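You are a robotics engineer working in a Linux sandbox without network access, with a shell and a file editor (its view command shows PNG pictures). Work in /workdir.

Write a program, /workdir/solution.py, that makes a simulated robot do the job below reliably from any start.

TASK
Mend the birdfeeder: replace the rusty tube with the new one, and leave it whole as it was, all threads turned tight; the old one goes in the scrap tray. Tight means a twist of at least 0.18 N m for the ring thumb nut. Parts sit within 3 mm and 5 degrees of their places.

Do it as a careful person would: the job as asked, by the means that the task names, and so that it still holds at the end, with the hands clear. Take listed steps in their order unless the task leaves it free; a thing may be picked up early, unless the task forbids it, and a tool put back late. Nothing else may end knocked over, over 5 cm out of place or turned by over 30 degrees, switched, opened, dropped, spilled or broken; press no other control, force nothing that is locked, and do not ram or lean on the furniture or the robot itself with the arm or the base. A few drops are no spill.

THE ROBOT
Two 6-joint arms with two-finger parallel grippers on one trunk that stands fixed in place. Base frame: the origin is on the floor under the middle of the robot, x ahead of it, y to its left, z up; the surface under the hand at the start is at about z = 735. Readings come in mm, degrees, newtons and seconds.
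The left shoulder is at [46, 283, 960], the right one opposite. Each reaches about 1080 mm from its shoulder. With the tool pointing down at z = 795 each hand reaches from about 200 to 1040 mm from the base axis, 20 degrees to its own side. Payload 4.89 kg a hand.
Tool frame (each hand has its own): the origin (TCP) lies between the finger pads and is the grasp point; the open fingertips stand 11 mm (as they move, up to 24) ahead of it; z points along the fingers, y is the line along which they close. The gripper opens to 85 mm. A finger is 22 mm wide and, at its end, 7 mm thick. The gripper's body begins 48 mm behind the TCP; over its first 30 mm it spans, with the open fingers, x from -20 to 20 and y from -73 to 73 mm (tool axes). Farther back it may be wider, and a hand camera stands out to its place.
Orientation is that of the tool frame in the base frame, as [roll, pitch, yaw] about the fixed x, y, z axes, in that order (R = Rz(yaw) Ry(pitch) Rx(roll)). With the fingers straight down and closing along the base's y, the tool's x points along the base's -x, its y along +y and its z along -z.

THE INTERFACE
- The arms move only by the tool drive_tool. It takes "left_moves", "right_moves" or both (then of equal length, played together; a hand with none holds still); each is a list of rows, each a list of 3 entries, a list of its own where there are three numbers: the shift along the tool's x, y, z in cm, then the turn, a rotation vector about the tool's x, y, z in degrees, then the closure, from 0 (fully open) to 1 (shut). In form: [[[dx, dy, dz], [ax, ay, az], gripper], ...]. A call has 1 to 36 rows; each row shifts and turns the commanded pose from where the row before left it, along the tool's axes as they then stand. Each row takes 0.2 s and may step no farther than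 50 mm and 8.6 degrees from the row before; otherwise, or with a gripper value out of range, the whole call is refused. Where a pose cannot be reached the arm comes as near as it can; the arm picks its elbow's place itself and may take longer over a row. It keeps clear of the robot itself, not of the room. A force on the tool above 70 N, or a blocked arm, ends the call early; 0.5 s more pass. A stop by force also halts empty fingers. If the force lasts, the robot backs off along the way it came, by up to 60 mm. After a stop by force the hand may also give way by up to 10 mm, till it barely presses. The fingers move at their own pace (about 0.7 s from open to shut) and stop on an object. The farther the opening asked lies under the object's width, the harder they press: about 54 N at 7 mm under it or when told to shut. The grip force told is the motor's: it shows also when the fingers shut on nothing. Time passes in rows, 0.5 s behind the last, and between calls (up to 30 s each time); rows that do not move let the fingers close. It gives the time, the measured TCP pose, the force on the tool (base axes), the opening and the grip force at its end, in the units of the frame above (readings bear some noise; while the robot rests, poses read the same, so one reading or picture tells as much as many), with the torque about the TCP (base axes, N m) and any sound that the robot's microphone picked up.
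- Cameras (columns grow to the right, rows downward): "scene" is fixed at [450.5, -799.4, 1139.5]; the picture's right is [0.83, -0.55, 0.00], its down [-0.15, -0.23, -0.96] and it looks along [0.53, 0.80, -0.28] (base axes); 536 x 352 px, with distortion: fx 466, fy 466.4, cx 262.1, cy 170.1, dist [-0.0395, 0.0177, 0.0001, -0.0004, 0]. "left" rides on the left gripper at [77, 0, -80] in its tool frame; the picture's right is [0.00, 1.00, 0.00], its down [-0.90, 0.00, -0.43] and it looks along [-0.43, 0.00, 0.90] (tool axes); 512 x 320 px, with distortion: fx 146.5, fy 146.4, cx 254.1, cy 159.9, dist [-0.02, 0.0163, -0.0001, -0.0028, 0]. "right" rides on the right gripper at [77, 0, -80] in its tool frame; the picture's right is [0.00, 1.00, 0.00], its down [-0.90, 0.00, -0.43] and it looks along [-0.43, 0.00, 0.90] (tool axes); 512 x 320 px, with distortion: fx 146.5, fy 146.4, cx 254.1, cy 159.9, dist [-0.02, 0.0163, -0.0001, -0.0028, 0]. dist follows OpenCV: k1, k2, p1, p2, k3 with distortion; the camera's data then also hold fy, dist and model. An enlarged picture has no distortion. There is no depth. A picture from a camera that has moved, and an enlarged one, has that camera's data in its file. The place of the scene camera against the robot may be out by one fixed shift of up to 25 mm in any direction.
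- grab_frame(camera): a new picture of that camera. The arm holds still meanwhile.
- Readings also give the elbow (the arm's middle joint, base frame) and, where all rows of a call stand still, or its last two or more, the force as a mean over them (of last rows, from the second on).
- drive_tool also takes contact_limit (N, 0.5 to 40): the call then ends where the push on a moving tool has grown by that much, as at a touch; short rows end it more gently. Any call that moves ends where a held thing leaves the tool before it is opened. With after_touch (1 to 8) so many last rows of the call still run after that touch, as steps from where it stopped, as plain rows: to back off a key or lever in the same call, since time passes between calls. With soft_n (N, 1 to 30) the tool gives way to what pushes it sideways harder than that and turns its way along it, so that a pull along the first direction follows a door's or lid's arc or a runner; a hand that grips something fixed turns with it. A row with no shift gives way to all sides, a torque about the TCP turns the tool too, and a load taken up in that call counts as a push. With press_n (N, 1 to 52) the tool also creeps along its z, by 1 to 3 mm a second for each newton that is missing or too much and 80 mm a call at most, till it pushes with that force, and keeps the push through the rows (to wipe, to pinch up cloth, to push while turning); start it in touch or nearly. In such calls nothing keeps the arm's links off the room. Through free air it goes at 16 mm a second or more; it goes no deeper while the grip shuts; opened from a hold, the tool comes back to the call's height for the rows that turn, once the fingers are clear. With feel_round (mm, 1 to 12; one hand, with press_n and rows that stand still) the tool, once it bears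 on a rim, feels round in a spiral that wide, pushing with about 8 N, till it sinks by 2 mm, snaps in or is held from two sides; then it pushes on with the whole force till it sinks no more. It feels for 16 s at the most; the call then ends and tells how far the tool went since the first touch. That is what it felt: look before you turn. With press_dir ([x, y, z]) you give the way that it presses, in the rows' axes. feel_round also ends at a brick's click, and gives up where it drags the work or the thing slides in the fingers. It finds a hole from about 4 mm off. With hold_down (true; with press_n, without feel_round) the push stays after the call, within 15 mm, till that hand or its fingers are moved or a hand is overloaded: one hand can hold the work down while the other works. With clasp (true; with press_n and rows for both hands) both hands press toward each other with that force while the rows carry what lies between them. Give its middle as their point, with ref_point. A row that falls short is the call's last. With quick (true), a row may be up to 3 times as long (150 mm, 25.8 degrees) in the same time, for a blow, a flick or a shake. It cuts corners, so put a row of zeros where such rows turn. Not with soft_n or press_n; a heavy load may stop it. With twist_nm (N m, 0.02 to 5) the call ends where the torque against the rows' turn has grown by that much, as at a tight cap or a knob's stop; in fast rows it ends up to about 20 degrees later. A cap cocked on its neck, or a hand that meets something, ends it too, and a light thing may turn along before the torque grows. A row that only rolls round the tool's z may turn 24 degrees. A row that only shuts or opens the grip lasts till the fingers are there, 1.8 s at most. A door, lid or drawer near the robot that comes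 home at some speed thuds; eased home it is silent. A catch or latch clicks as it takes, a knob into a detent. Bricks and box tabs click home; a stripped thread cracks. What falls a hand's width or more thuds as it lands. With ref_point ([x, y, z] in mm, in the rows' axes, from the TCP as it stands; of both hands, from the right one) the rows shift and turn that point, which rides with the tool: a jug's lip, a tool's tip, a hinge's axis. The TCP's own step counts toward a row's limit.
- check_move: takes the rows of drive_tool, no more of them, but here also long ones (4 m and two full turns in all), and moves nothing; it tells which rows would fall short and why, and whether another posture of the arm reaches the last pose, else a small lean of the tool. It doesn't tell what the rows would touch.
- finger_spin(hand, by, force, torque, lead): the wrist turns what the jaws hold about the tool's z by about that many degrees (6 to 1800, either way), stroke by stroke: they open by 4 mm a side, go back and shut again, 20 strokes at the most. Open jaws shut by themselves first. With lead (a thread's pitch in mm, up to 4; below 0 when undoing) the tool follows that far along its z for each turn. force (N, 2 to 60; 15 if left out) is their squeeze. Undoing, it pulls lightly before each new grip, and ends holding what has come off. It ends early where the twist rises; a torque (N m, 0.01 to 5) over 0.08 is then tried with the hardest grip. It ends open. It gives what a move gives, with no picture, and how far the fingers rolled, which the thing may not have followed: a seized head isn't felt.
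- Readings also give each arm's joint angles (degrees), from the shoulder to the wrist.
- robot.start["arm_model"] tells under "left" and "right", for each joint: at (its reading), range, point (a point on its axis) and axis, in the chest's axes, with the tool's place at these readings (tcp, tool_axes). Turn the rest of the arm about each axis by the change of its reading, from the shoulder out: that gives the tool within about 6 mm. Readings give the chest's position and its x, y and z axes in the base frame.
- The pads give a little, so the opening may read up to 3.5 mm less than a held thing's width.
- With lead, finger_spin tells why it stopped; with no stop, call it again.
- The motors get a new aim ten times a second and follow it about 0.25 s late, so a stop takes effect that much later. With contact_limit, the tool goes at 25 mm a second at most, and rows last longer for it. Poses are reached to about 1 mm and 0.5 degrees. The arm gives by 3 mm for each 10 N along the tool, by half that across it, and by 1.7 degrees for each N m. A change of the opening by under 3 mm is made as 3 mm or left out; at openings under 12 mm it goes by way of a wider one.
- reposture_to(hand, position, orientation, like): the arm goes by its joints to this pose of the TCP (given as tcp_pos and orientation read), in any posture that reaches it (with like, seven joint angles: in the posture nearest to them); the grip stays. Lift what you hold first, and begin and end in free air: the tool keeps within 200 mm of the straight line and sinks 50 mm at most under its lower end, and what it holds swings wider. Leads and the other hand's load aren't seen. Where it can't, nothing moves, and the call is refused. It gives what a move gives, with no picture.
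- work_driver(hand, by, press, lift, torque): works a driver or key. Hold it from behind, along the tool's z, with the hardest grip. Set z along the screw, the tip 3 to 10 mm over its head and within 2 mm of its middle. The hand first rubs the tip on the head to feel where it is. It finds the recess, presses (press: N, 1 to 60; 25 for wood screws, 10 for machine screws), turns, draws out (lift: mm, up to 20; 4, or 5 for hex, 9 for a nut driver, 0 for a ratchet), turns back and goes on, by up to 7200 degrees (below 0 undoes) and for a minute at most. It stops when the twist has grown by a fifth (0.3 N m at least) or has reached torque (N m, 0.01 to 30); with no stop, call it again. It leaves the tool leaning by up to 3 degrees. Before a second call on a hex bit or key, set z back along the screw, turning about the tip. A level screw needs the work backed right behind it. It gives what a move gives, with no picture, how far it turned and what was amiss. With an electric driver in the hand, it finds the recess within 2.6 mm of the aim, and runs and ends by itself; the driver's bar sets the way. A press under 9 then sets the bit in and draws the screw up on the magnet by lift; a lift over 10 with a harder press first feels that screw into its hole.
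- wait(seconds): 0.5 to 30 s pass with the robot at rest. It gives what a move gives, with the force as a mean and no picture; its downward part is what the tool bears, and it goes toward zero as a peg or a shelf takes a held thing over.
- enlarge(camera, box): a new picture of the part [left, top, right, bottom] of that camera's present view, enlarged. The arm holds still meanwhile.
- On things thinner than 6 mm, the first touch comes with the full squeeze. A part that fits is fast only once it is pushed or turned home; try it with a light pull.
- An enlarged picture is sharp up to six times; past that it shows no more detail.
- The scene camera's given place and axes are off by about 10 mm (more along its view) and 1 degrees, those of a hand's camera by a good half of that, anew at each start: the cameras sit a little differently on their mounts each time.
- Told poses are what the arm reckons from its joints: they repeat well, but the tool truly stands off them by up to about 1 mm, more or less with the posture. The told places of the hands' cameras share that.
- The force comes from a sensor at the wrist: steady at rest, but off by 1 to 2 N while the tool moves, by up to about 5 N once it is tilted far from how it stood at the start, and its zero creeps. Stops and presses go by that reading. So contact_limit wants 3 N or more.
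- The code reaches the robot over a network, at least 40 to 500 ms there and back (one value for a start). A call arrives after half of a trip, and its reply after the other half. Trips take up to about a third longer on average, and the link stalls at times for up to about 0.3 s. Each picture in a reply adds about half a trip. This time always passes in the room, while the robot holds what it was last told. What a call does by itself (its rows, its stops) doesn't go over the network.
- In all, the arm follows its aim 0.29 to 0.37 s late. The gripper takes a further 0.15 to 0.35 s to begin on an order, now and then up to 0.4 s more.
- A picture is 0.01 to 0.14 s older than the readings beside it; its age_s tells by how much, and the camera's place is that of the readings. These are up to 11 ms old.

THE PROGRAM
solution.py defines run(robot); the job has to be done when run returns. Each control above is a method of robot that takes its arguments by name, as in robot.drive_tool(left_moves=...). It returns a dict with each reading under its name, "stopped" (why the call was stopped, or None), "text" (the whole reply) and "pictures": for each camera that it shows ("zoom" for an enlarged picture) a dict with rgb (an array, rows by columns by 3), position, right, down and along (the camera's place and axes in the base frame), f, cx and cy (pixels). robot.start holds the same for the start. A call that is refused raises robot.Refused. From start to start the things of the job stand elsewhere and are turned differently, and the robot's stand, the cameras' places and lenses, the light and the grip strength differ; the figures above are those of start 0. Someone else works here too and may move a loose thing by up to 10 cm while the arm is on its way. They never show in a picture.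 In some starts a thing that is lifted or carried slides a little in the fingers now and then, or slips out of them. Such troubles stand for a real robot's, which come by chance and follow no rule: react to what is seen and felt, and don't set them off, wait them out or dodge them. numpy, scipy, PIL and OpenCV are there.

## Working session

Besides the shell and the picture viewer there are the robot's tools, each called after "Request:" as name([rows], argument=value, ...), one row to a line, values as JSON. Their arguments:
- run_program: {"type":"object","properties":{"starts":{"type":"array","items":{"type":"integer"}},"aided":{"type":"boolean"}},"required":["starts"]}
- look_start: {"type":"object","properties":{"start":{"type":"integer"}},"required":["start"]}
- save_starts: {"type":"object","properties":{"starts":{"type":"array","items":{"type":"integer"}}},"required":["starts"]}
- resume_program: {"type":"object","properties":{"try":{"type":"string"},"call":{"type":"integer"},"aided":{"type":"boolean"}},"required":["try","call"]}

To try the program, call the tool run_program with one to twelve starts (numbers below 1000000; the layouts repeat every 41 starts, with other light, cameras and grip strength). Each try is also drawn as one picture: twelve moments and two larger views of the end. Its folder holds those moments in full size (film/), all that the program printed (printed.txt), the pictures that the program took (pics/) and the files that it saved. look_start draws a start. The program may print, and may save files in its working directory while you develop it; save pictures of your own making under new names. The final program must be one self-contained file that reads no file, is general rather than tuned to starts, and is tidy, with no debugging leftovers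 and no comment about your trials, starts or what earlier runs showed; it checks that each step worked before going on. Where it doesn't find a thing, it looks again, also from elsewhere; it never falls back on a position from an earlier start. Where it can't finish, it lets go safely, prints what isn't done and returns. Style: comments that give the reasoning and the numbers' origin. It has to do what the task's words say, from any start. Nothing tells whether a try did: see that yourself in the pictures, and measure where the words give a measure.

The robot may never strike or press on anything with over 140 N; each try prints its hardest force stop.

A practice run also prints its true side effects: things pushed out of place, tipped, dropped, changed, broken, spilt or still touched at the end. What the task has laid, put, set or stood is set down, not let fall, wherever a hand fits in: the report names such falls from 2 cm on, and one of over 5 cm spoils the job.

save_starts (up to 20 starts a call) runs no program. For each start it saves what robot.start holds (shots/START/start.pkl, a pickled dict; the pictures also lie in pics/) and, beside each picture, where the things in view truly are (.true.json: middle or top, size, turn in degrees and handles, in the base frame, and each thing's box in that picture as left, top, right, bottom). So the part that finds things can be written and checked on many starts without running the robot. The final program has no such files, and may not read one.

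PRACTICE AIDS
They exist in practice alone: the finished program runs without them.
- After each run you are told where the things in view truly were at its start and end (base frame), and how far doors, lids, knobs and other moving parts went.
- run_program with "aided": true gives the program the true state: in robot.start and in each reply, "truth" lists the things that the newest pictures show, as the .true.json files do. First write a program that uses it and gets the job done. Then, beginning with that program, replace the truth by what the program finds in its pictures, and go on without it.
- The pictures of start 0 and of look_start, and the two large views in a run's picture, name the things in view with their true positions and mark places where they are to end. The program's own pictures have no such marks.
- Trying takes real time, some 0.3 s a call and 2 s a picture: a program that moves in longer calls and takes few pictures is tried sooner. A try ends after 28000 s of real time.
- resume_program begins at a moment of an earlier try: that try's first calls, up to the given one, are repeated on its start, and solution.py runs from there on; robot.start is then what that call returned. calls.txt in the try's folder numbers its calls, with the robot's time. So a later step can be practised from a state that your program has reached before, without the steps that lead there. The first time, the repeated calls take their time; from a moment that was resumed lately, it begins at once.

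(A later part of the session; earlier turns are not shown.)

```bash
cd /workdir && cat src/d_job.py
```

```text
# --------------------------------------------------------------------------- the job

DOWN = np.diag([-1.0, 1.0, -1.0])   # the tool's axes when it points down a part's axis
# Middles of overlapping pictures that cover the table, those in front of the robot first.
SWEEP = [on_table(p) for p in ((520, 200), (780, 200), (780, -200), (520, -200), (780, 0),
                               (780, 420), (520, 420), (1000, 200), (1000, -200), (650, -420))]
HIGH = 310.0    # at this height the fingers clear the tallest thing, the 265 mm leaflet
SLANT = 22      # lean for looking at a tube; from straight above its hoops hide each other
SURE = 0.65     # share of an outline on edges that makes a fit sure; wrong shapes get under half
TIGHT = 0.28    # the twist of 0.18 that is asked for, and half as much again to be sure


@dataclass
class Grasp:
    """A planned grip: the part's width there, and the opening to come with."""

    arm: Arm
    part: Pose      # where the part is (a reversible one perhaps counted from its other end)
    tool: Pose
    width: float
    opening: float
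    final: bool     # whether the part can go to its goal in this grip


def grips(thing, pose, askew):
    """Ways to take a thing, as (cost, part pose, tool pose, width): those in which it can go on
    the rod or, if askew, all pinches from all sides, to bring it to free table and stand it up."""
    holds, leans, bites = [(0, thing.grip, 0, thing.width)], thing.leans, [(thing.bite, 0)]
    if askew:
        holds = {(side * y, z, side * slant, width)
                 for y, z, slant, width in thing.holds for side in (1, -1)}
        # Against a wall only the ends of the pads, or one half of their width, get at the part.
        leans, bites = range(-175, 180, 10), [(8, 0), (3, 0), (6, 6), (6, -6)]
    floor = pose(thing.points)[:, 2].min()
    for end, (y, z, slant, width), yaw, lean in itertools.product(
            thing.ends(pose)[:1 + thing.reversible], sorted(holds), range(0, 360, 15), leans):
        frame = end @ Pose(0 * Z, turn(yaw * Z)) @ Pose((0, y, z), turn(slant * X))
        axes = frame.R @ turn(-lean * Y) @ DOWN
        if angle(axes[:, 2], -Z) > STEEPEST:
            continue
        # To set the part down the tool may lean 55 degrees, or 35 with the camera under it.
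        # The tilt that is left then is the cost, more so if it takes yet another grip.
        tilt = max(0, angle(axes[:, 2], -end.z) - (35 if axes[:, 0] @ end.z < -0.3 else 55))
        cost = (tilt / 10 + 3 * (tilt > 0.7 * thing.tipping) if askew
                else abs(lean - leans[0]) / 20)
        for bite, aside in bites:
            tool = Pose(frame.p + axes @ (aside, 0, bite - fingertip(width)), axes)
            tips = tool(hand_corners(width, width + 10)[[0, 6]])[..., 2].min()
            lift = max(0, floor + 1.8 - tips)  # keep the fingertips off what the part lies on
            tool = tool.shifted(lift * Z)
            if (lift < 7 and bite + lift * axes[2, 2] > 2
                    and clearance(tool, width + 3, roomy(width), end(thing.points)) > 0):
                loose = (lift + bites[0][0] - bite + 2 * abs(aside)) / 10
                yield cost + loose + 3 * abs(axes[2, 1]), end, tool, width


class Job:
    """Keeps account of where each thing is, and works out the next move from that alone. So
    after a setback it only has to find the part again to go on."""

    def __init__(self, robot):
        self.arms = [Arm(robot, "left"), Arm(robot, "right")]
        self.busy = None                        # the arm that is out over the table
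        self.where = {}                         # poses of the things that are not in a hand
        self.stacked = [OLD_TUBE, *WHOLE[1:]]   # what sits on the rod, from the bottom up
        self.prepared = False                   # whether cameras and table have been measured
        self.tight = False                      # whether the nut has been tightened anew
        self.free = np.zeros(GRID.shape[:2], bool)  # cells seen to be bare table
        self.balked = []                        # tool poses at which the fingers met something
        self.moving = None                      # the thing whose move is not finished
        self.doubts = 0                         # grasps given up since the last one that held

    # ---- what is where

    def obstacles(self, but=None):
        points = [pose(DISH_SURFACE if thing is DISH else thing.points[::2])
                  for thing, pose in self.where.items() if thing is not but]
        if ROOF in self.stacked and but is not ROOF:
            points.append(self.where[DISH](UNDER_ROOF))
        return np.concatenate(points)

    def alike(self, thing):
        """Pieces of the other known things that have much the same colour."""
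        colours = {"gold": ("gold", "rust"), "rust": ("orange",)}.get(thing.colour, (thing.colour,))
        known = dict(self.where)
        known.update({arm.load.thing: arm.carried for arm in self.arms if arm.load})
        return [piece for other, pose in known.items()
                if other is not thing and other.colour in colours for piece in other.at(pose)]

    def seat_of(self, thing):
        return Pose(self.where[DISH].p + Z * thing.seat)

    def off_rod(self, pose):
        return norm((pose.p - self.where[DISH].p)[:2])

    def strays(self):
        """Parts that lie loose in the dish or on its rim."""
        return [thing for thing in (OLD_TUBE, *WHOLE)
                if thing in self.where and thing not in self.stacked
                and self.off_rod(self.where[thing].shifted(self.where[thing].R @ thing.middle))
                < DISH.radius]

    # ---- getting about

    def use(self, arm):
        if self.busy not in (None, arm):
            self.retire()
        self.busy = arm

    def retire(self):
        if self.busy:
            self.travel(self.busy, self.busy.home)
        self.busy = None

    def aloft(self, arm, tool):
        """The pose, raised till the hand is 11 mm over the rod or the nut on it, and a load would
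        clear them even if it slid down to the fingertips."""
        top = NUT.seat + NUT.height if NUT in self.stacked else ROD_TOP
        gap = arm.load.thing.slide + 2 if arm.load else 11
        return tool.shifted(Z * max(0, TABLE + top + gap - arm.lowest(tool)))

    def rise(self, arm):
        above = self.aloft(arm, arm.aim)
        if above.p[2] - arm.aim.p[2] > 2:
            arm.move(above, 15 if arm.load else 35)

    def travel(self, arm, target):
        """Go straight up, then across at a safe height to the target or a place over it."""
        self.use(arm)
        self.rise(arm)
        target = arm.within_reach(self.aloft(arm, target))
        arm.glide([self.aloft(arm, pose) for pose in arm.path(target)])

    def arm_for(self, point):
        """The arm to look at a place with: one with room to lean there, best the busy one."""
        return max(self.arms, key=lambda arm: (
            arm.from_other(point) > 350,
            arm.reach(arm.facing(point + 200 * Z, -Z)) + 60 * (arm is self.busy)))

    def hover(self, arm, point, height, lean=0, side=0, roll=0):
        """Point the tool at a place from a height over it, leaning outward as near to the given
        angle as the arm can. Returns whether it got there; if not, other looks have to do."""
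        outward, sideways = arm.plane(point, -Z)
        for _, lean in sorted((abs(other - lean), other) for other in range(0, 56, 2)):
            z = turn(side * outward) @ turn(-lean * sideways) @ -Z
            tool = arm.facing(point + height * z / z[2], z, roll)
            if arm.reach(tool) > 15 and not arm.cramped(tool):
                try:
                    self.travel(arm, tool)
                except Setback as setback:
                    print(f"Leaving out one look: {setback}.")
                    return False
                return True
        return False

    # ---- finding things

    def survey(self):
        """Map the bare table, and find the feeder and the tray."""
        for arm in self.arms:
            arm.move(arm.home)
            self.map_table(arm.look(on_table(arm.home.p), math.inf))
        found = {}
        for count, place in enumerate(SWEEP):
            if count >= 4 and len(found) == 2:
                break
            view = self.scan(place)
            for thing in (FEEDER, TRAY) if view else ():
                for point in sightings(view, thing, [], False):
                    pose, match = fit([view], shifted_guesses(thing, Pose(point), 20), [])
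                    # The cameras are not calibrated yet, so half a match will do.
                    if match > found.get(thing, (None, SURE / 2))[1]:
                        found[thing] = pose, match
        if len(found) < 2:
            raise Trouble("the feeder or the scrap tray is nowhere to be seen")
        self.where[TRAY] = found[TRAY][0]
        self.set_dish(found[FEEDER][0])

    def map_table(self, view):
        """Note the bare table in a view. A wall may stand where it ends, so the arms stay 20 mm
        inside its width."""
        self.free |= sample(view.masks["table"], view.project(GRID)) > 0.5
        width = GRID[0, self.free.sum(0) * CELL > 80, 1]
        for arm in self.arms:
            arm.room = np.max(width * arm.outer - 20, initial=arm.room)

    def scan(self, place):
        """A wide picture of a place, taken from over everything on the table."""
        arm = self.arm_for(place)
        if not self.hover(arm, place, HIGH):
            return None
        view = arm.look(place, 200)
        self.map_table(view)
        return view

    def set_dish(self, pose):
        shift = pose.p - self.where.get(DISH, pose).p
        self.where[DISH] = pose
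        for thing in self.stacked:
            self.where[thing] = (self.where[thing].shifted(shift) if thing in self.where
                                 else self.seat_of(thing))

    def calibrate(self, arm):
        """Find how the camera really sits on the hand (it may be out by several mm), from the
        rims of dish and roof seen with the wrist rolled and leant in different ways."""
        views, outlines = [], []
        for lean, roll in ((38, 0), (22, 85), (10, 150), (10, -150), (22, -85), (22, 0)):
            middle = self.where[DISH].p + 60 * Z
            if self.hover(arm, middle, 185, lean, roll=roll):
                view = arm.look(middle, 125)
                guess = Guess(FEEDER, self.where[DISH], (9, 9, 9, 0, 0, 0))
                _, x = fit_area([view], [guess], [])
                views.append(view)
                outlines.append(Outline(view, FEEDER.at(guess(x)), view.masks["green"],
                                        view.masks["table"], 6))
        spread = np.array([5, 5, 8, 0.6, 0.6, 0.6, 20, 20])  # of the mount, as stated; of the dish

        def feeder(x):
            for view in views:
                view.remount(x[:6])
            return self.where[DISH].shifted([*x[6:], 0])

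        def misfit(x):
            pieces = FEEDER.at(feeder(x))
            return np.concatenate([outline.misfit(pieces) for outline in outlines] + [x / spread])

        x = np.zeros(8)
        for loss in ("soft_l1", "cauchy", "cauchy"):
            x = least_squares(misfit, x, loss=loss, x_scale=spread).x
            pieces = FEEDER.at(feeder(x))
            outlines = [Outline(view, pieces, view.masks["green"], view.masks["table"], 4)
                        for view in views]
        # A good fit has some 90 edge points a picture, a fifth of a pixel off.
        if (abs(misfit(x)) < 1).sum() < 300:
            return False
        arm.mount = x[:6]
        self.set_dish(feeder(x))
        return True

    def see_dish(self, arm):
        """Measure where the dish, and so the rod, stands now; it is not fixed to the table."""
        for radius, spread in ((110, 4), (200, 40)):
            view = arm.look(self.where[DISH].p + 60 * Z, radius)
            pose, match = fit([view], shifted_guesses(DISH, self.where[DISH], spread),
                              self.alike(DISH))
            if match > SURE / 2:  # the roof may hide half of the rim
                self.set_dish(pose)
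                return view
        raise Setback("the dish is not seen where it stood")

    def see(self, arm, thing, spread):
        """Measure a loose thing anew near its last place. Returns whether it is there. A close
        look only confirms an earlier one and shows every flaw, so less is asked of it."""
        pose = self.where[thing]
        view = arm.look(pose(thing.middle), 1.2 * thing.size + 2 * spread)
        pose, match = fit([view], shifted_guesses(thing, pose, spread), self.alike(thing))
        if match > self.needed(thing, pose) * (0.7 if spread < 10 else 1):
            self.where[thing] = pose
            return True
        return False

    def crowded(self, thing, pose):
        """Whether a thing is in or at the dish or the tray."""
        return any(norm((pose.p - self.where[other].p)[:2]) < other.radius + thing.size
                   for other in (DISH, TRAY) if other is not thing)

    def needed(self, thing, pose):
        """The match to ask of a fit: less where dish or tray hide the thing. The roof is too big
        to be hidden, and the dish's own edges make a false one match by up to 0.4. A mesh has a
        ragged outline, and blur halves the match of the new tube's hoops (a false one has 0.2)."""
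        if self.crowded(thing, pose) and thing not in self.stacked:
            return SURE * (0.7 if thing is ROOF else 0.5)
        return SURE * {NEW_TUBE: 0.55, OLD_TUBE: 0.8}.get(thing, 1)

    def find(self, thing, near):
        """Search for a thing, beginning near a place; a weak match counts only if no better one
        turns up. Returns whether it was found."""
        self.forget(thing)
        best, most, seen = None, 0, []
        for point in self.places(thing, near):
            if any(norm(point - other) < 25 for other in seen):
                continue
            seen.append(point)
            pose, match = self.examine(thing, point)
            if match > max(most, self.needed(thing, pose)):
                best, most = pose, match
                if most > min(SURE, 1.5 * self.needed(thing, pose)):
                    break
        if best is None:
            return False
        seat = self.seat_of(thing)
        if norm(best.p - seat.p) < 4 and best.tilt < 6:
            best = Pose(seat.p, aligning(best.z, Z) @ best.R)
            self.stacked.append(thing)
        self.where[thing] = best
        return True

    def places(self, thing, near):
        """Where to look closely: at the feeder if the thing was lost over it (the hand stops up
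        to 100 mm after a slip), then wherever a scan of the table shows the thing's colour."""
        rod = self.where[DISH].p
        if norm((near - rod)[:2]) < 100 + 2 * thing.radius:
            yield rod
        flanks = [rod + (60, 170, 0), rod + (60, -170, 0)]  # these show what the feeder hides
< truncated lines 307-609 >
...m.load.pose
        part = Pose(self.where[DISH].p + height * Z, aligning(part.z, Z) @ part.R)
        return part @ arm.load.pose.inverse()

    def centre(self, arm, height):
        """Bring the load onto the rod's axis. Load and dish are measured by the same camera
        from the same pose, so the arm's own errors drop out."""
        for _ in range(3):
            self.see_dish(arm)
            self.see_load(arm)
            target = self.over_rod(arm, height)
            far = norm(target.p - arm.pose.p) > 5 or angle(target.z, arm.pose.z) > 3
            arm.settle(target)
            if not far:
                break

    def lower(self, arm, start, end, slow):
        """Feel down the rod, slowly near the given heights. Returns the foot's height."""
        heights = [start]
        while heights[-1] > end:
            near = any(abs(heights[-1] - height) < 8 for height in slow)
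            heights.append(heights[-1] - (1.5 if near else 5))
        arm.probe([self.over_rod(arm, height) for height in heights[1:]])
        return arm.carried.p[2] - TABLE

    def plain_roll(self, arm):
        """The least roll of the wrist at which the camera sees a part over the rod against bare
        table, 150 to 300 mm farther on. The leaflet there would show the part's own colours."""
        def cost(roll):
            x, y, _ = arm.facing(self.where[DISH].p, -Z, roll).inverse()(GRID[~self.free]).T
            return np.sum((abs(x + 225) < 75) & (abs(y) < 60)) + abs(roll)

        return min(range(-120, 121, 15), key=cost)

    def put_on(self, arm):
        """Slide the load down the rod to its seat and let go; keep it if the arm cannot."""
        thing, start = arm.load.thing, ROD_TOP + 11
        if thing is NUT:  # it meets the thread at the rod's tip, the wrist wound back for a turn
            seat, roll = NUT.seat + THREAD, -100
        else:             # a tube's lean leaves the wrist no choice
            seat, roll = thing.seat, 0 if thing is NEW_TUBE else self.plain_roll(arm)
        tool = self.plan_release(arm, self.where[DISH].p + start * Z, roll=roll)
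        if tool is None:
            return
        # A small part that fails may have turned unseen in the fingers; a new grip mends that.
        for _ in range(1 if thing in (BEAD, NUT) else 3):
            self.travel(arm, tool)
            if self.slide_on(arm, start, seat) and (thing is not NUT or self.screw_on(arm)):
                self.seat(arm)
                self.withdraw(arm)
                if not self.seen_seated(arm, thing, self.where[thing].R):
                    raise Setback(f"the {thing.name} is not seen on its seat")
                self.where[thing] = Pose(self.seat_of(thing).p, self.where[thing].R)
                self.tight = thing is NUT
                return
        self.rise(arm)
        raise Setback(f"the {thing.name} does not go on the rod")

    def slide_on(self, arm, start, seat):
        """Centre the load and feel down the rod. Returns whether it got to the seat's height."""
        thing = arm.load.thing
        self.centre(arm, start)
        if thing is not NEW_TUBE:
            height = self.lower(arm, start, seat - 6, (ROD_TOP, seat))
        else:  # the socket leaves 1 mm of play, so measure again just over it
            height = self.lower(arm, start, seat + 20, ())
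            if height < seat + 24:
                self.centre(arm, seat + 16)
                height = self.lower(arm, seat + 16, seat - 6, (seat + 4,))
        if height > seat + 3:
            arm.follow([arm.aim], press_n=8, feel_round=3.5, press_dir=(arm.pose.R.T @ -Z).tolist())
            height = arm.carried.p[2] - TABLE
        # The bead alone could get as low beside the rod, and would fall if it were let go there.
        return abs(height - seat) < 3 and (thing is not BEAD or self.seen_seated(arm, thing))

    def seat(self, arm):
        """Let go of the load on the rod."""
        thing, part = arm.load.thing, arm.carried
        self.stacked.append(thing)
        self.where[thing] = Pose([*self.where[DISH].p[:2], part.p[2]], aligning(part.z, Z) @ part.R)
        arm.release()

    def seen_seated(self, arm, thing, axes=np.eye(3)):
        """Whether a picture shows the thing on its seat, within the 3 mm that are asked."""
        self.see_dish(arm)
        seat = Pose(self.seat_of(thing).p, axes)
        view = arm.look(seat(thing.middle), 1.2 * thing.size + 15)
        guess = Guess(thing, seat, (0.7, 0.7, 4, 0, 0, 10 * (thing is NUT)))
        pose, match = fit([view], [guess], self.alike(thing))
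        return match > SURE / 2 and norm(pose.p - seat.p) < 3

    # ---- the thread

    def twist(self, arm, by, rate, **options):
        """Turn the held nut clockwise about its own axis, following the thread's lead. Returns
        why the turn was stopped, if it was."""
        # Centred in the hand, the turn is a pure roll, which may go three times as fast.
        centred = norm(arm.load.pose.p[:2]) < 1 and angle(arm.aim.z, -Z) < 3
        legs = math.ceil(abs(by) / 65)
        for _ in range(legs):
            # The nut is never quite centred, and a pull of 7 N drags or lifts the dish. So before
            # each leg the hand gives way, as far as that pull bends it (0.3 mm a newton).
            pull = np.minimum(arm.reading("wrist_force"), (math.inf, math.inf, 0))
            start = arm.aim.shifted(0.3 * pull * (norm(pull) > 2))
            axis, pivot = (start.z, start.p) if centred else (-Z, start(arm.load.pose.p))
            angles = np.linspace(0, by / legs, math.ceil(abs(by) / legs / rate) + 1)
            stopped = arm.follow([start.turned(turn(a * axis), pivot)
                                  .shifted(axis * PITCH * a / 360) for a in angles], **options)
            if stopped:
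                return stopped
        return None

    @staticmethod
    def threaded(arm):
        """Whether the nut resists a light pull."""
        return arm.probe([arm.aim.shifted(height * Z) for height in (1, 2, 3, 4, 5)])

    def regrip(self, arm, roll):
        """Let go of the ring, roll the wrist by half a turn or none, and take it again, centred."""
        self.seat(arm)
        nut = Pose(self.where[NUT].p, aligning(-arm.pose.z, Z) @ arm.pose.R @ DOWN)
        self.where[NUT] = nut  # the pads have laid the ring flat, so they tell its heading
        arm.follow([arm.aim @ Pose(0 * Z, turn(share * roll * Z)) for share in (0.5, 1)])
        view = self.see_dish(arm)
        # One picture shows height and sideways place; how far off the nut is, the dish tells.
        nut, match = fit([view], [Guess(NUT, self.where[NUT], (0, 1, 2, 0, 0, 0), nut.R)], [])
        if match < SURE / 2:
            raise Setback("the nut is not seen on the rod")
        tool = Pose(nut(Z * (NUT.grip + fingertip(NUT.width) - NUT.bite)),
                    nut.R @ DOWN @ turn(roll * Z))
        arm.settle(tool)
        if not arm.close(NUT.width):
            arm.open(roomy(NUT.width))
            raise Setback("the fingers missed the nut's ring")
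        self.pick(arm, NUT, arm.within_reach(tool).inverse() @ nut)

    def unscrew(self, arm):
        """Undo the held nut half a turn at a time, till it follows a light pull."""
        self.tight = False
        self.twist(arm, -12, 4)  # break it loose gently, so that the dish stays put
        for _ in range(16):      # twice the half turns that the thread is long
            self.twist(arm, -WRIST_LIMIT - arm.roll_of(arm.aim), 23)
            if not self.threaded(arm):
                return
            self.regrip(arm, 180)
        raise Trouble("the nut does not come off")

    def screw_on(self, arm):
        """Run the nut down and tighten it. Returns False, with the nut free again, if its thread
        does not take or binds before the nut is down."""
        for stroke in range(16):
            gap = arm.carried.p[2] - TABLE - NUT.seat
            # A twist stop comes late in fast rows, so the last turn is made slowly.
            snug = self.twist(arm, WRIST_LIMIT - arm.roll_of(arm.aim), 6 if gap < 2.5 else 23,
                              twist_nm=0.1)
            if snug and arm.carried.p[2] - TABLE - NUT.seat > 2.5:
                self.unscrew(arm)
                return False
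            if stroke == 0 and not self.threaded(arm):
                return False
            # The second tightening is the check: a tight nut resists within 5 degrees.
            if snug and self.tighten(arm, 30) and self.tighten(arm, 5):
                return True
            if arm.roll_of(arm.aim) > 30:
                self.regrip(arm, -180)
        raise Trouble("the nut does not come tight")

    def tighten(self, arm, most):
        """Turn slowly, by so many degrees at most. Returns whether the twist reached TIGHT. The
        stop goes by how much the twist grows, so it starts from a new grip, where there is none."""
        self.regrip(arm, -180 * (arm.roll_of(arm.aim) > WRIST_LIMIT - most))
        return "torque" in (self.twist(arm, most, 1, twist_nm=TIGHT) or "")

    # ---- the whole

    def prepare(self):
        """Find the things and calibrate both hand cameras, before anything is touched."""
        self.survey()
        # The arm that is better placed for the feeder comes last, and so stays there.
        for arm in sorted(self.arms, key=lambda arm: self.reach_for(arm, NUT, self.where[DISH].p)):
            # A second try starts from where the first has moved the feeder's place to.
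            if not (self.calibrate(arm) or self.calibrate(arm)):
                raise Trouble(f"the {arm.side} camera does not show the feeder clearly")
        self.find(NEW_TUBE, self.where[DISH].p + 200 * Y)
        self.prepared = True

    def next_part(self):
        """The part that goes on the rod next; None if something has to come off first."""
        count = len(self.stacked)
        return WHOLE[count] if count < len(WHOLE) and self.stacked == WHOLE[:count] else None

    def to_do(self):
        """Things to move, the most pressing first; a later one only if no hand gets at those."""
        for thing in (OLD_TUBE, *WHOLE):
            if thing in self.where:
                continue
            if thing in (BEAD, NUT) and ROOF in self.stacked:  # the roof may hide it
                return self.stacked[-1:]
            if not self.find(thing, self.where[DISH].p):
                raise Trouble(f"the {thing.name} is nowhere to be seen")
        if self.strays():  # the parts over them may have to come off to get at them
            return self.strays() + self.stacked[-1:]
        if self.stacked == WHOLE and self.tight:
            return [] if self.scrapped() else [OLD_TUBE]
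        if self.next_part() is None:
            return self.stacked[-1:]
        return [self.next_part() if self.scrapped() else OLD_TUBE]

    def bring(self, thing, grasp):
        """Move a thing on: to the tray, onto the rod if its turn has come, or to free table."""
        arm = grasp.arm
        due = thing is self.next_part() and self.scrapped() and self.strays() in ([], [thing])
        if self.take(thing, grasp):
            if grasp.final and thing is OLD_TUBE:
                self.scrap(arm)
            elif grasp.final and due:
                self.put_on(arm)
            if arm.load:  # after a poor grip, where either arm can take it properly
                self.park(arm, for_both=not grasp.final)

    def goal(self, thing):
        if thing is OLD_TUBE:
            return self.where[TRAY].p
        return self.where[DISH if thing is self.next_part() else thing].p

    def work(self):
        """Move one part at a time till all is as asked. Ten moves do it if nothing goes wrong."""
        for _ in range(60):
            try:
                if self.step():
                    return
            except Setback as setback:
                print(f"Trying again: {setback}.")
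        raise Trouble("too many moves went wrong")

    def step(self):
        """Make the next move. Returns whether the job is done."""
        if not self.prepared:
            self.prepare()
        if self.moving:
            self.recover(self.busy, self.moving)
            self.moving = None
        things = self.to_do()
        if not things:
            self.confirm(OLD_TUBE)
            return self.scrapped()
        for thing in things:
            grasp = self.plan_grasp(thing, self.goal(thing))
            if grasp:
                self.use(grasp.arm)
                self.moving = thing
                self.bring(thing, grasp)
                self.moving = None
                return False
        if things[0] is ROOF and self.where[ROOF].tilt > 120 and self.tip_roof():
            return False
        raise Trouble(f"the {things[0].name} lies where no hand gets at it")

    def confirm(self, thing):
        """Look whether a loose thing is where it was left, and if not, find it."""
        middle = self.where[thing](thing.middle)
        arm = self.arm_for(middle)
        if not (self.hover(arm, middle, HIGH, SLANT * thing.mesh) and self.see(arm, thing, 10)):
            self.find(thing, middle)

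    def let_go(self, arm):
        """Empty the hand without letting anything fall, and draw it back."""
        if arm.load and self.on_rod(arm):
            self.seat(arm)
        elif arm.load:
            with contextlib.suppress(Setback):
                self.park(arm)
        self.withdraw(arm)

    def recover(self, arm, thing):
        """After a setback, find the thing again, and the loose parts that it may have hit."""
        self.let_go(arm)
        near = self.where[thing].p if thing in self.where else arm.pose(40 * Z)
        self.find(thing, near)
        places = [near, self.where[thing].p] if thing in self.where else [near]
        for other in WHOLE:
            if other is not thing and other in self.where and other not in self.stacked:
                middle = self.where[other](other.middle)
                if min(norm((middle - place)[:2]) for place in places) < 120:
                    self.confirm(other)

    def undone(self):
        steps = [f"put on the {thing.name}" for count, thing in enumerate(WHOLE, 1)
                 if self.stacked[:count] != WHOLE[:count]]
        steps += ["tighten the nut"] * (not self.tight)
        return ["scrap the rusty tube"] * (not self.scrapped()) + steps


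def run(robot):
    """Do the job; whether or not it could be finished, end with both hands empty and clear."""
    job = Job(robot)
    try:
        job.work()
        print("Done: the feeder is whole with its new tube, and the rusty one is in the tray.")
    except (Trouble, robot.Refused) as trouble:
        print(f"Stopped: {trouble}. Not done: {', '.join(job.undone())}.")
    try:
        if job.busy:
            job.let_go(job.busy)
        job.retire()
    except (Trouble, robot.Refused) as trouble:
        print(f"The hands could not be cleared: {trouble}.")
```

```bash
cd /workdir && sed -n 305,612p src/d_job.py
```

```text
            yield rod
        flanks = [rod + (60, 170, 0), rod + (60, -170, 0)]  # these show what the feeder hides
        ground = DISH.at(self.where[DISH]) + TRAY.at(self.where[TRAY])
        known = self.alike(thing) + [piece for other, pose in self.where.items()
                                     if other not in (DISH, TRAY) for piece in other.at(pose)]
        for place in [on_table(near)] + sorted(SWEEP + flanks, key=lambda p: norm(p - near)):
            view = self.scan(place)
            if view:
                yield from sightings(view, thing, known, view.cover(ground) > 0)

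    def examine(self, thing, point):
        """Look at a place from four sides. Returns how the thing would lie there, and the match."""
        arm, views, alike = self.arm_for(point), [], self.alike(thing)
        off_rod = self.off_rod(Pose(point))
        if off_rod < 1:  # the whole feeder; upright, the thing would be on its seat
            foot, span = self.seat_of(thing), np.array([75, 75, ROD_TOP + 25])
        else:
            foot = Pose(on_table(point, DISH_FLOOR * (off_rod < DISH.radius)))
            span = np.array([15, 15, 25]) + thing.size * np.array([0.5, 0.5, 1])
        middle = on_table(point, span[2] / 2)
        # The wrist is rolled so that the camera's own offset adds to the slant.
        for lean, side, roll in ((10, -25, 70), (32, 0, 0), (10, 25, -70),
                                 (SLANT, 0, -30) if thing.mesh else (0, 0, -140)):
            if self.hover(arm, middle, HIGH - span[2] / 2, lean, side, roll):
                views.append(arm.look(middle, span[0] + thing.size + 15))
        if len(views) < 2:
            return foot, 0
        pose, match = fit(views, shifted_guesses(thing, foot, 10), alike)
        if thing is ROOF and off_rod < DISH.radius:
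            pose, match = better((pose, match), fit_propped(views, self.where[DISH]))
        if match < 1.3 * SURE * (0.8 if thing.mesh else 1):
            pose, match = better((pose, match),
                                 fit_fallen(views, thing, on_table(point), span, alike))
        if thing.reversible:
            pose = min(thing.ends(pose), key=lambda end: end.tilt)
        # Depth is good to 4 mm. Away from dish and tray nothing lies higher than on the roof.
        height = pose(thing.points)[:, 2].min() - TABLE
        if height < -4 or height > 18 and not self.crowded(thing, pose):
            return pose, 0
        return pose.shifted(-Z * height * (height < 4)), match

    def see_load(self, arm):
        """Measure how the part sits in the fingers: it can slide along and turn in the pads."""
        load, tool = arm.load, arm.pose
        thing, alike = load.thing, self.alike(arm.load.thing)
        view = arm.look(arm.carried(thing.middle), 1.2 * thing.size + 10)
        # A mesh also half fits a hoop or two too high, so a long slide is tried for by itself.
        slid = max((fit([view], [Guess(thing, arm.carried.shifted(-drop * Z),
                                       (4, 0.7, 4, 0, 0, 0), tool.R)], alike)
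                    for drop in ((0, 9, 18) if thing.mesh else (0,))), key=lambda found: found[1])
        start = slid[0] if thing.mesh else arm.carried
        turned = fit([view], [Guess(thing, start, (5, 0.7, 5, 0, 10, 0), tool.R)], alike)
        # A turn that moves the outline by less than 1.5 mm cannot be told from none, nor can one
        # of the nut in the plane of its ring, which the camera sees edge-on.
        shows = math.radians(angle(slid[0].z, turned[0].z)) * thing.size > 1.5
        edge_on = thing is NUT and load.width < 2 * NUT.width
        pose, match = better(slid, turned) if shows and not edge_on else slid
        # Something of a like colour behind the part draws the fit far off, so that has to be sure.
        far = norm(pose(thing.middle) - arm.carried(thing.middle)) > 5
        if match > (SURE if far else SURE / 2):
            load.pose = tool.inverse() @ pose

    # ---- taking

    def plan_grasp(self, thing, goal):
        """The handiest grasp of either arm, if there is any; best one that serves for the goal."""
        obstacles, best, least = self.obstacles(but=thing), None, math.inf
        for askew in (False, True):
            if least < 5:
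                break
            ways = sorted(grips(thing, self.where[thing], askew), key=lambda way: way[0])
            for arm in self.arms:
                spare = self.reach_for(arm, thing, goal)
                final = spare > -STRETCH / 2 and not askew  # the rest is for a grip off centre
                basis = 5 * (not final) + np.clip(1 - spare / 60, 0, 1)
                for cost, part, tool, width in ways:
                    cost += basis + 0.3 * (arm is not self.busy) + self.misgivings(tool)
                    for extra, opening in ((0, roomy(width)), (0.7, width + 10)):  # if it is tight
                        if cost + extra < least:
                            total = cost + extra + arm.awkwardness(tool, width, opening, obstacles)
                            if total < least:
                                best, least = Grasp(arm, part, tool, width, opening, final), total
        return best

    def misgivings(self, tool):
        """Cost of a pose like one that failed, or with the wrist out where the leaflet stands."""
        behind = tool(-242 * Z)[0] - self.where[DISH].p[0] - DISH.radius
        return max(0, behind / 15) + 2 * sum(
            norm(tool.p - other.p) < 20 and abs(tool.R[:, 1] @ other.R[:, 1]) > 0.9
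            for other in self.balked)

    @staticmethod
    def reach_for(arm, thing, point):
        """Reach to spare with the part held over the rod's height at a point."""
        z = turn(-thing.leans[0] * arm.plane(point, -Z)[1]) @ -Z
        return arm.reach(arm.facing(on_table(point, ROD_TOP + thing.grip) - 16 * z, z))

    def take(self, thing, grasp):
        """Grip a thing and lift it. It is measured from on high, from just over it and from
        between the fingers, since it may be moved meanwhile. Returns whether it is held."""
        arm, hold = grasp.arm, grasp.part.inverse() @ grasp.tool
        self.where[thing] = grasp.part
        behind = grasp.tool.inverse()(grasp.part(thing.points))[:, 2].min()
        back = Pose(Z * (behind - fingertip(grasp.opening) - 10))  # fingertips 10 mm short of it
        arm.opening = grasp.opening
        self.travel(arm, grasp.tool @ back)
        if self.moved(arm, thing, 15, 8):
            return False
        arm.move(self.where[thing] @ hold @ back)
        if self.moved(arm, thing, 6, 4):
            return False
        arm.settle(self.where[thing] @ hold @ back)
        if arm.probe(arm.path(self.where[thing] @ hold, 5), 6):
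            self.balked.append(self.where[thing] @ hold)
            raise Setback(f"the fingers met something on their way to the {thing.name}")
        if thing not in self.stacked and self.moved(arm, thing, 4, 2.5):
            self.withdraw(arm)
            return False
        if not arm.close(grasp.width):
            arm.open(grasp.opening)
            self.balked.append(arm.pose)
            raise Setback(f"the fingers missed the {thing.name}")
        # Closing centres the part between the pads and lays it flat against them.
        held = arm.pose.inverse() @ self.where[thing]
        held = held.turned(aligning(held.R @ hold.R[:, 1], Y), held(hold.p))
        self.pick(arm, thing, held.shifted(Y * (hold.inverse().p[1] - held.p[1])))
        if thing is NUT and self.on_rod(arm):
            self.unscrew(arm)
        elif not grasp.final and not self.on_rod(arm):  # it may lie under the dish's rim
            arm.probe(arm.path(arm.aim @ Pose(-25 * Z), 5), 6)
        self.rise(arm)
        return True

    def moved(self, arm, thing, spread, slack):
        """Measure a thing anew. Returns whether it is off by more than the slack, in mm or in
        thirds of that in degrees, so that the grasp has to be planned again."""
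        before = self.where[thing]
        # In the dish, or askew and close up, one picture tells less than the four that found it.
        if thing in self.strays() or before.tilt > 10 and spread < 10:
            return False
        if thing in self.stacked:
            self.see_dish(arm)
        if (thing is NUT or thing not in self.stacked) and not self.see(arm, thing, spread):
            raise Setback(f"the {thing.name} is not where it was")
        now = self.where[thing]
        if norm(now.p - before.p) < slack and norm(turn_of(now.R @ before.R.T)) < 3 * slack:
            return False
        self.doubts += 1
        if self.doubts % 3 == 0:
            raise Setback(f"the pictures disagree about the {thing.name}")
        return True

    def tip_roof(self):
        """An upturned roof stands on its knob, or rests on knob and edge, and can only be taken
        where its edge is raised. A fingertip presses it down on the side that faces away from a
        hand. Returns whether there was a way to do so."""
        lying, others = self.where[ROOF], self.obstacles(but=ROOF)
        knob, top = ROOF.width / 2, on_table(lying(ROOF.height * Z))
        slope = math.degrees(math.atan2(ROOF.height - 2, ROOF.radius - knob))  # the edge is 2 thick
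        level = Pose(top + ROOF.height * Z, turn(180 * X))
        for heading in (0, 30, -30, 60, -60, 90, -90, 120, -120):
            side = turn(heading * Z) @ X
            self.where[ROOF] = level.turned(turn(slope * np.cross(Z, side)), top + knob * side)
            x, y, z = self.where[ROOF].inverse()(others).T
            if np.any((np.hypot(x, y) < ROOF.radius) & (abs(z + 10) < 12)):
                continue  # the edge would come down on something
            # The whole fingertip is on the roof. It aims 14 mm over the table: the roof stops it.
            point = on_table(lying.p + (ROOF.radius - 13) * unit(side - lying.z * (side @ lying.z)))
            arm = self.arm_for(point)
            tool = arm.facing(point + (14 + fingertip(12)) * Z, -Z)
            if arm.awkwardness(tool, 12, 12, others) < math.inf and self.plan_grasp(ROOF, point):
                self.use(arm)
                self.moving, arm.opening = ROOF, 12
                self.travel(arm, tool)
                arm.move(tool.shifted(55 * Z))
                arm.probe(arm.path(tool, 3))
                # The pad does not slide, so from the touch on it goes out with the tipping roof.
                arm.probe(arm.path(tool.shifted(13 * side), 2), 10)
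                return True
        self.where[ROOF] = lying
        return False

    def pick(self, arm, thing, held):
        arm.load, self.doubts = Load(thing, held, arm.opening), 0
        self.forget(thing)

    def forget(self, thing):
        self.where.pop(thing, None)
        if thing in self.stacked:
            self.stacked.remove(thing)

    def on_rod(self, arm):
        """Whether the rod is in the load."""
        return self.off_rod(arm.carried) < 6 and arm.carried.p[2] < TABLE + ROD_TOP + 1

    def withdraw(self, arm):
        """Draw the open fingers back off whatever is between them."""
        if self.aloft(arm, arm.aim).p[2] > arm.aim.p[2]:
            arm.move(arm.aim @ Pose(-45 * Z), 20)

    # ---- setting down

    def plan_release(self, arm, point, tilts=(0,), roll=0.0):
        """The best tool pose that has the load stand on a point, or lean by one of the tilts."""
        load, obstacles = arm.load, self.obstacles()
        choices = []
        for yaw in range(0, 360, 10):
            upright = Pose(point, turn(yaw * Z)) @ load.pose.inverse()
            for tilt in tilts:
                righting = turn_of(aligning(upright.z, -Z))
                tool = upright.turned(turn(tilt * righting / max(norm(righting), 1e-6)), point)
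                tool = tool.shifted(Z * (point[2] - arm.lowest(tool)))
                cost = arm.awkwardness(tool, load.width, roomy(load.width), obstacles, roll)
                drop = (tool @ load.pose)(load.thing.points)[:, 2].min() - point[2]
                choices.append((cost + tilt / 10 + drop / 3, tool))
        cost, tool = min(choices, key=lambda choice: choice[0])
        return tool if cost < math.inf else None

    def free_spots(self, thing, arms):
        """Places of bare table with room for a thing and the fingers, the handiest first."""
        free = ~grown(~grown(self.free, 3), 3)
        room = cv2.distanceTransform(free.astype(np.uint8), cv2.DIST_L2, 5) * CELL
        for other, pose in self.where.items():
            away = np.linalg.norm((GRID - pose.p)[..., :2], axis=-1)
            room = np.minimum(room, away - other.radius)
        dish = self.where[DISH].p
        # Near the feeder and on the robot's side of it, with 55 mm to spare where that can be.
        cost = (np.linalg.norm(GRID - dish + 60 * X, axis=-1)
                + 10 * np.maximum(0, thing.size + 55 - room))
        cost[room < thing.size + 15] = np.inf
        for index in np.argsort(cost[::3, ::3], axis=None)[:400]:
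            cell = np.unravel_index(index, cost[::3, ::3].shape)
            spot = GRID[::3, ::3][cell]
            tools = [(arm, arm.facing(spot + 200 * Z, -Z)) for arm in arms]
            if cost[::3, ::3][cell] < np.inf and all(arm.reach(tool) > 40 and not arm.cramped(tool)
                                                     for arm, tool in tools):
                yield spot

    def park(self, arm, for_both=False):
        """Stand the load on free table."""
        thing = arm.load.thing
        for tries in range(4):
            spot = next(self.free_spots(thing, self.arms if for_both else [arm]), None)
            if spot is None:
                break
            # An early touch at a second bare place is the load's own: it hangs lower than it seems.
            if self.set_down(arm, spot, wary=tries == 0):
                return
            self.free &= np.linalg.norm(GRID - spot, axis=-1) > thing.size + 20
        raise Trouble(f"there is no free place for the {thing.name}")

    def set_down(self, arm, point, wary=True):
        """Lower the load onto a point till it is felt to stand, let go and look at it. Returns
        False, still holding it, if it cannot get there or (when wary) touches too early."""
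        thing = arm.load.thing
        # It settles on its foot from a tilt short of tipping; else it is laid down as it comes.
        tilts = (*np.arange(0, 0.85 * thing.tipping, 7), 90, 150)
        tool = self.plan_release(arm, point, tilts)
        if tool is None:
            return False
        self.travel(arm, tool)
        arm.move(tool.shifted(80 * Z))  # over the tallest loose thing, a tube
        self.see_load(arm)
        tool = self.plan_release(arm, point, tilts)
        if tool is None:
            return False
        arm.move(tool.shifted(80 * Z))
        heights = [*np.arange(75, 9, -5.0), *np.arange(8, -12, -2.0)]
        touched = arm.probe([tool.shifted(height * Z) for height in heights])
        slack = 7 + 0.2 * thing.size * (arm.carried.tilt > 5)  # an odd grip is less exact
        if wary and touched and arm.pose.p[2] - tool.p[2] > slack:
            self.see_load(arm)  # the part may only have slid down in the fingers
            if arm.lowest(arm.pose) - point[2] > slack:
                return False
        pose = arm.carried
        if pose.tilt < thing.tipping:
            pose = Pose([*pose.p[:2], point[2]], aligning(pose.z, Z) @ pose.R)
        self.where[thing] = pose
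        arm.release()
        self.withdraw(arm)
        if not self.see(arm, thing, 6):
            raise Setback(f"the {thing.name} does not stand where it was set down")
        return True

    def scrap(self, arm):
        """Stand the old tube in the middle of the tray."""
        tool = self.plan_release(arm, self.where[TRAY].p + TRAY_FLOOR * Z)
        if tool is not None:
            self.travel(arm, tool)
            if not self.see(arm, TRAY, 10) and not self.see(arm, TRAY, 50):
                raise Trouble("the scrap tray is no longer where it stood")
            self.set_down(arm, self.where[TRAY].p + TRAY_FLOOR * Z)

    def scrapped(self):
        if OLD_TUBE not in self.where:
            return False
        x, y, z = self.where[TRAY].inverse()(self.where[OLD_TUBE](OLD_TUBE.middle))
        return abs(x) < 40 and abs(y) < 65 and z < 48

    # ---- building up

    def over_rod(self, arm, height):
        """The tool pose, nearest to the present one, that has the load upright on the rod's
        axis with its foot at a height."""
        part = arm.aim @ arm.load.pose
        part = Pose(self.where[DISH].p + height * Z, aligning(part.z, Z) @ part.R)
        return part @ arm.load.pose.inverse()
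```

```bash
cd /workdir && diff -r src_v7 src; cat dev.py; cat beadtest.py; cat lg.sh; ls runs | tail -20
```

```text
diff -r src_v7/a_head.py src/a_head.py
145a146
>         self.slide = self.height - self.grip + self.bite  # how far it can sink in the fingers
diff -r src_v7/d_job.py src/d_job.py
118c118,119
<         """The pose, raised till hand and load are 11 mm over the rod, or over the nut on it."""
---
>         """The pose, raised till the hand is 11 mm over the rod or the nut on it, and a load would
>         clear them even if it slid down to the fingertips."""
120c121,122
<         return tool.shifted(Z * max(0, TABLE + top + 11 - arm.lowest(tool)))
---
>         gap = arm.load.thing.slide + 2 if arm.load else 11
>         return tool.shifted(Z * max(0, TABLE + top + gap - arm.lowest(tool)))
349,350c351,356
<         slid = fit([view], [Guess(thing, arm.carried, (4, 0.7, 4, 0, 0, 0), tool.R)], alike)
<         turned = fit([view], [Guess(thing, arm.carried, (5, 0.7, 5, 0, 10, 0), tool.R)], alike)
---
>         # A mesh also half fits a hoop or two too high, so a long slide is tried for by itself.
>         slid = max((fit([view], [Guess(thing, arm.carried.shifted(-drop * Z),
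>                                        (4, 0.7, 4, 0, 0, 0), tool.R)], alike)
>                     for drop in ((0, 9, 18) if thing.mesh else (0,))), key=lambda found: found[1])
>         start = slid[0] if thing.mesh else arm.carried
>         turned = fit([view], [Guess(thing, start, (5, 0.7, 5, 0, 10, 0), tool.R)], alike)
356c362,364
<         if match > SURE / 2:
---
>         # Something of a like colour behind the part draws the fit far off, so that has to be sure.
>         far = norm(pose(thing.middle) - arm.carried(thing.middle)) > 5
>         if match > (SURE if far else SURE / 2):
538c546
<         for _ in range(4):
---
>         for tries in range(4):
542c550,551
<             if self.set_down(arm, spot):
---
>             # An early touch at a second bare place is the load's own: it hangs lower than it seems.
>             if self.set_down(arm, spot, wary=tries == 0):
547c556
<     def set_down(self, arm, point):
---
>     def set_down(self, arm, point, wary=True):
549c558
<         False, still holding it, if something is in the way."""
---
>         False, still holding it, if it cannot get there or (when wary) touches too early."""
566c575
<         if touched and arm.pose.p[2] - tool.p[2] > slack:
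---
>         if wary and touched and arm.pose.p[2] - tool.p[2] > slack:
624a634,642
>     def plain_roll(self, arm):
>         """The least roll of the wrist at which the camera sees a part over the rod against bare
>         table, 150 to 300 mm farther on. The leaflet there would show the part's own colours."""
>         def cost(roll):
>             x, y, _ = arm.facing(self.where[DISH].p, -Z, roll).inverse()(GRID[~self.free]).T
>             return np.sum((abs(x + 225) < 75) & (abs(y) < 60)) + abs(roll)
> 
>         return min(range(-120, 121, 15), key=cost)
> 
628,629c646,649
<         # The nut meets the thread at the rod's tip, with the wrist wound back for its first turn.
<         seat, roll = (NUT.seat + THREAD, -100) if thing is NUT else (thing.seat, 0)
---
>         if thing is NUT:  # it meets the thread at the rod's tip, the wrist wound back for a turn
>             seat, roll = NUT.seat + THREAD, -100
>         else:             # a tube's lean leaves the wrist no choice
>             seat, roll = thing.seat, 0 if thing is NEW_TUBE else self.plain_roll(arm)
633,634c653,654
<         # A nut that fails may have turned unseen in the fingers; only a new grip mends that.
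<         for _ in range(1 if thing is NUT else 3):
---
>         # A small part that fails may have turned unseen in the fingers; a new grip mends that.
>         for _ in range(1 if thing in (BEAD, NUT) else 3):
636,648c656
<             self.centre(arm, start)
<             if thing is not NEW_TUBE:
<                 height = self.lower(arm, start, seat - 6, (ROD_TOP, seat))
<             else:  # the socket leaves 1 mm of play, so measure again just over it
<                 height = self.lower(arm, start, seat + 20, ())
<                 if height < seat + 24:
<                     self.centre(arm, seat + 16)
<                     height = self.lower(arm, seat + 16, seat - 6, (seat + 4,))
<             if height > seat + 3:
<                 arm.follow([arm.aim], press_n=8, feel_round=3.5,
<                            press_dir=(arm.pose.R.T @ -Z).tolist())
<                 height = arm.carried.p[2] - TABLE
<             if abs(height - seat) < 3 and (thing is not NUT or self.screw_on(arm)):
---
>             if self.slide_on(arm, start, seat) and (thing is not NUT or self.screw_on(arm)):
651c659,661
<                 self.check_seat(arm, thing)
---
>                 if not self.seen_seated(arm, thing, self.where[thing].R):
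>                     raise Setback(f"the {thing.name} is not seen on its seat")
>                 self.where[thing] = Pose(self.seat_of(thing).p, self.where[thing].R)
656a667,683
>     def slide_on(self, arm, start, seat):
>         """Centre the load and feel down the rod. Returns whether it got to the seat's height."""
>         thing = arm.load.thing
>         self.centre(arm, start)
>         if thing is not NEW_TUBE:
>             height = self.lower(arm, start, seat - 6, (ROD_TOP, seat))
>         else:  # the socket leaves 1 mm of play, so measure again just over it
>             height = self.lower(arm, start, seat + 20, ())
>             if height < seat + 24:
>                 self.centre(arm, seat + 16)
>                 height = self.lower(arm, seat + 16, seat - 6, (seat + 4,))
>         if height > seat + 3:
>             arm.follow([arm.aim], press_n=8, feel_round=3.5, press_dir=(arm.pose.R.T @ -Z).tolist())
>             height = arm.carried.p[2] - TABLE
>         # The bead alone could get as low beside the rod, and would fall if it were let go there.
>         return abs(height - seat) < 3 and (thing is not BEAD or self.seen_seated(arm, thing))
> 
664,665c691,692
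<     def check_seat(self, arm, thing):
<         """The picture must show the thing on its seat, within the 3 mm that are asked."""
---
>     def seen_seated(self, arm, thing, axes=np.eye(3)):
>         """Whether a picture shows the thing on its seat, within the 3 mm that are asked."""
667c694
<         seat = self.where[thing] = Pose(self.seat_of(thing).p, self.where[thing].R)
---
>         seat = Pose(self.seat_of(thing).p, axes)
671,672c698
<         if match < SURE / 2 or norm(pose.p - seat.p) > 3:
<             raise Setback(f"the {thing.name} is not seen on its seat")
---
>         return match > SURE / 2 and norm(pose.p - seat.p) < 3
707c733,734
<         nut, match = fit([view], [Guess(NUT, self.where[NUT], (0, 0, 2, 0, 0, 0))], [])
---
>         # One picture shows height and sideways place; how far off the nut is, the dish tells.
>         nut, match = fit([view], [Guess(NUT, self.where[NUT], (0, 1, 2, 0, 0, 0), nut.R)], [])


# ======================= DEV HOOKS (not in the final file)
import pickle as _pk, sys as _sys, traceback as _tb
_LOG=open('log.txt','w');_T={};_N=[0];_F=[0]
import time as _time
np.set_printoptions(precision=1,suppress=True,linewidth=200)
def _log(*a): print(*a,file=_LOG,flush=True)
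_TN={COLLAR:'brass collar',ROOF:'feeder roof',BEAD:'spacer bead',NUT:'ring thumb nut',OLD_TUBE:'rusty tube',NEW_TUBE:'new tube',DISH:'birdfeeder dish',TRAY:'scrap tray',FEEDER:'birdfeeder dish'}
def _who():
    f=_sys._getframe(2);n=[]
    while f:
        k=f.f_code.co_name
        if k not in('follow','glide','run','_run','w','<module>','<lambda>','bring','_fit','_follow','_look','drive_tool','unmoved','<genexpr>','work') and f.f_globals is globals(): n.append(k)
        f=f.f_back
    return '<'.join(n[:3])
class _Spy:
    def __init__(s,r): s.r=r;s.start=r.start;s.Refused=r.Refused
    def drive_tool(s,**k):
        rep=s.r.drive_tool(**k);h='left' if 'left_moves' in k else 'right';g=lambda n:rep[h+'_'+n]
        heard=[l for l in rep['text'].split('\n') if 'heard' in l or 'felt' in l or 'since' in l]
        _log(f"{rep['time_s']:6.1f} {h[0]} {_who():28s} n{len(k[h+'_moves'])}",np.array(g('tcp_pos')),np.array(g('orientation')),'F',np.array(g('wrist_force')),'Mz',g('moment')[2],'w',g('width'),g('gripper_force'),'j',g('joint angles')[6],(rep['stopped'] or '')[11:100],*heard)
        return rep
    def enlarge(s,**k):
        rep=s.r.enlarge(**k);s.pic=rep['pictures']['zoom']
        for t in rep.get('truth') or []: _T[t['name']]=t
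        return rep
_look0=Arm.look
def _look(self,point,radius):
    v=_look0(self,point,radius);_N[0]+=1;v.n=_N[0]
    _pk.dump(dict(pic=self.robot.pic,tint=self.tint,mount=self.mount,p=self.pose.p,R=self.pose.R,w=self.reading('width'),truth=dict(_T),who=_who(),point=point),open(f'v{v.n:03d}.pkl','wb'))
    return v
Arm.look=_look
def _wrap(f):
    def _fit(views,guess,*a):
        _t0=_time.process_time();pose,m=f(views,guess,*a);_F[0]+=1
        _pk.dump(dict(views=[v.n for v in views],thing=guess[0].thing.name,guesses=[(g.pose.p,g.pose.R,g.spread.sum(0),g.axes) for g in guess],alike=[np.float32(x) for x in a[0]],pose=(pose.p,pose.R),m=m,who=_who(),cpu=_time.process_time()-_t0),open(f'f{_F[0]:03d}.pkl','wb'))
        th=(guess[0] if isinstance(guess,list) else guess).thing;t=_T.get(_TN[th]);e=''
        if t:
            c=pose(th.middle)-t['centre']
            e=f"err {c[:2] if th in(DISH,FEEDER,TRAY) else c} true tilt {t['tilt']} yaw {t['yaw']}"
        _log(f"         FIT v{views[0].n}+{len(views)-1} {_who()} {th.name} {pose.p} tilt {pose.tilt:.1f} yaw {math.degrees(math.atan2(pose.R[1,0],pose.R[0,0])):.0f} match {m:.2f}",e,f"#{_F[0]}")
        return pose,m
    return _fit
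fit=_wrap(fit)
_print=print
def print(*a,**k):
    if k: return _print(*a,**k)
    _log('PRINT',*a);_print(*a)
_run0=run
def run(robot):
    try: _run0(_Spy(robot))
    except Exception: _tb.print_exc(file=_LOG);_tb.print_exc(limit=-3)
_rf0=Job.reach_for
Job.reach_for=staticmethod(lambda arm,thing,point:(lambda s: s if arm.side=='right' or s<0 else 0.01*s)(_rf0(arm,thing,point)))
_sl0=Job.see_load;_centre0=Job.centre;_K=[0]
def _centre(self,arm,height):
    _centre0(self,arm,height)
    if arm.load.thing is BEAD and _K[0]<1:
        _K[0]+=1;dx=(6,8,10)[int(self.where[NEW_TUBE].R[0,0]*1000)%3]
        arm.load.pose=arm.load.pose.shifted(np.array([dx,0,-2.]));print('INJECT bead estimate',dx)
        arm.settle(self.over_rod(arm,height))
Job.centre=_centre
# usage: lg.sh run from to
awk -v a=$2 -v b=$3 '{ if ($1+0>0) t=$1+0; if (t>=a && t<=b) print }' runs/$1/log.txt | sed -E 's/ +/ /g; s/\(left hand\)|\(right hand\)//; s/the force on the tool changed.*/TOUCH/; s/true tilt/tt/; s/ring thumb nut/nut/; s/spacer bead/bead/; s/brass collar/collar/; s/\[ /[/g' | cut -c1-190
048_start7104
048_start7210
048_start7316
048_start7422
048_start7528
048_start7634
048_start7740
048_start7846
048_start7952
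049_start7011
049_start7038
049_start7952
050_start116
050_start1342
050_start3002
050_start3003
050_start3008
050_start5412
050_start7011
050_start7952
```

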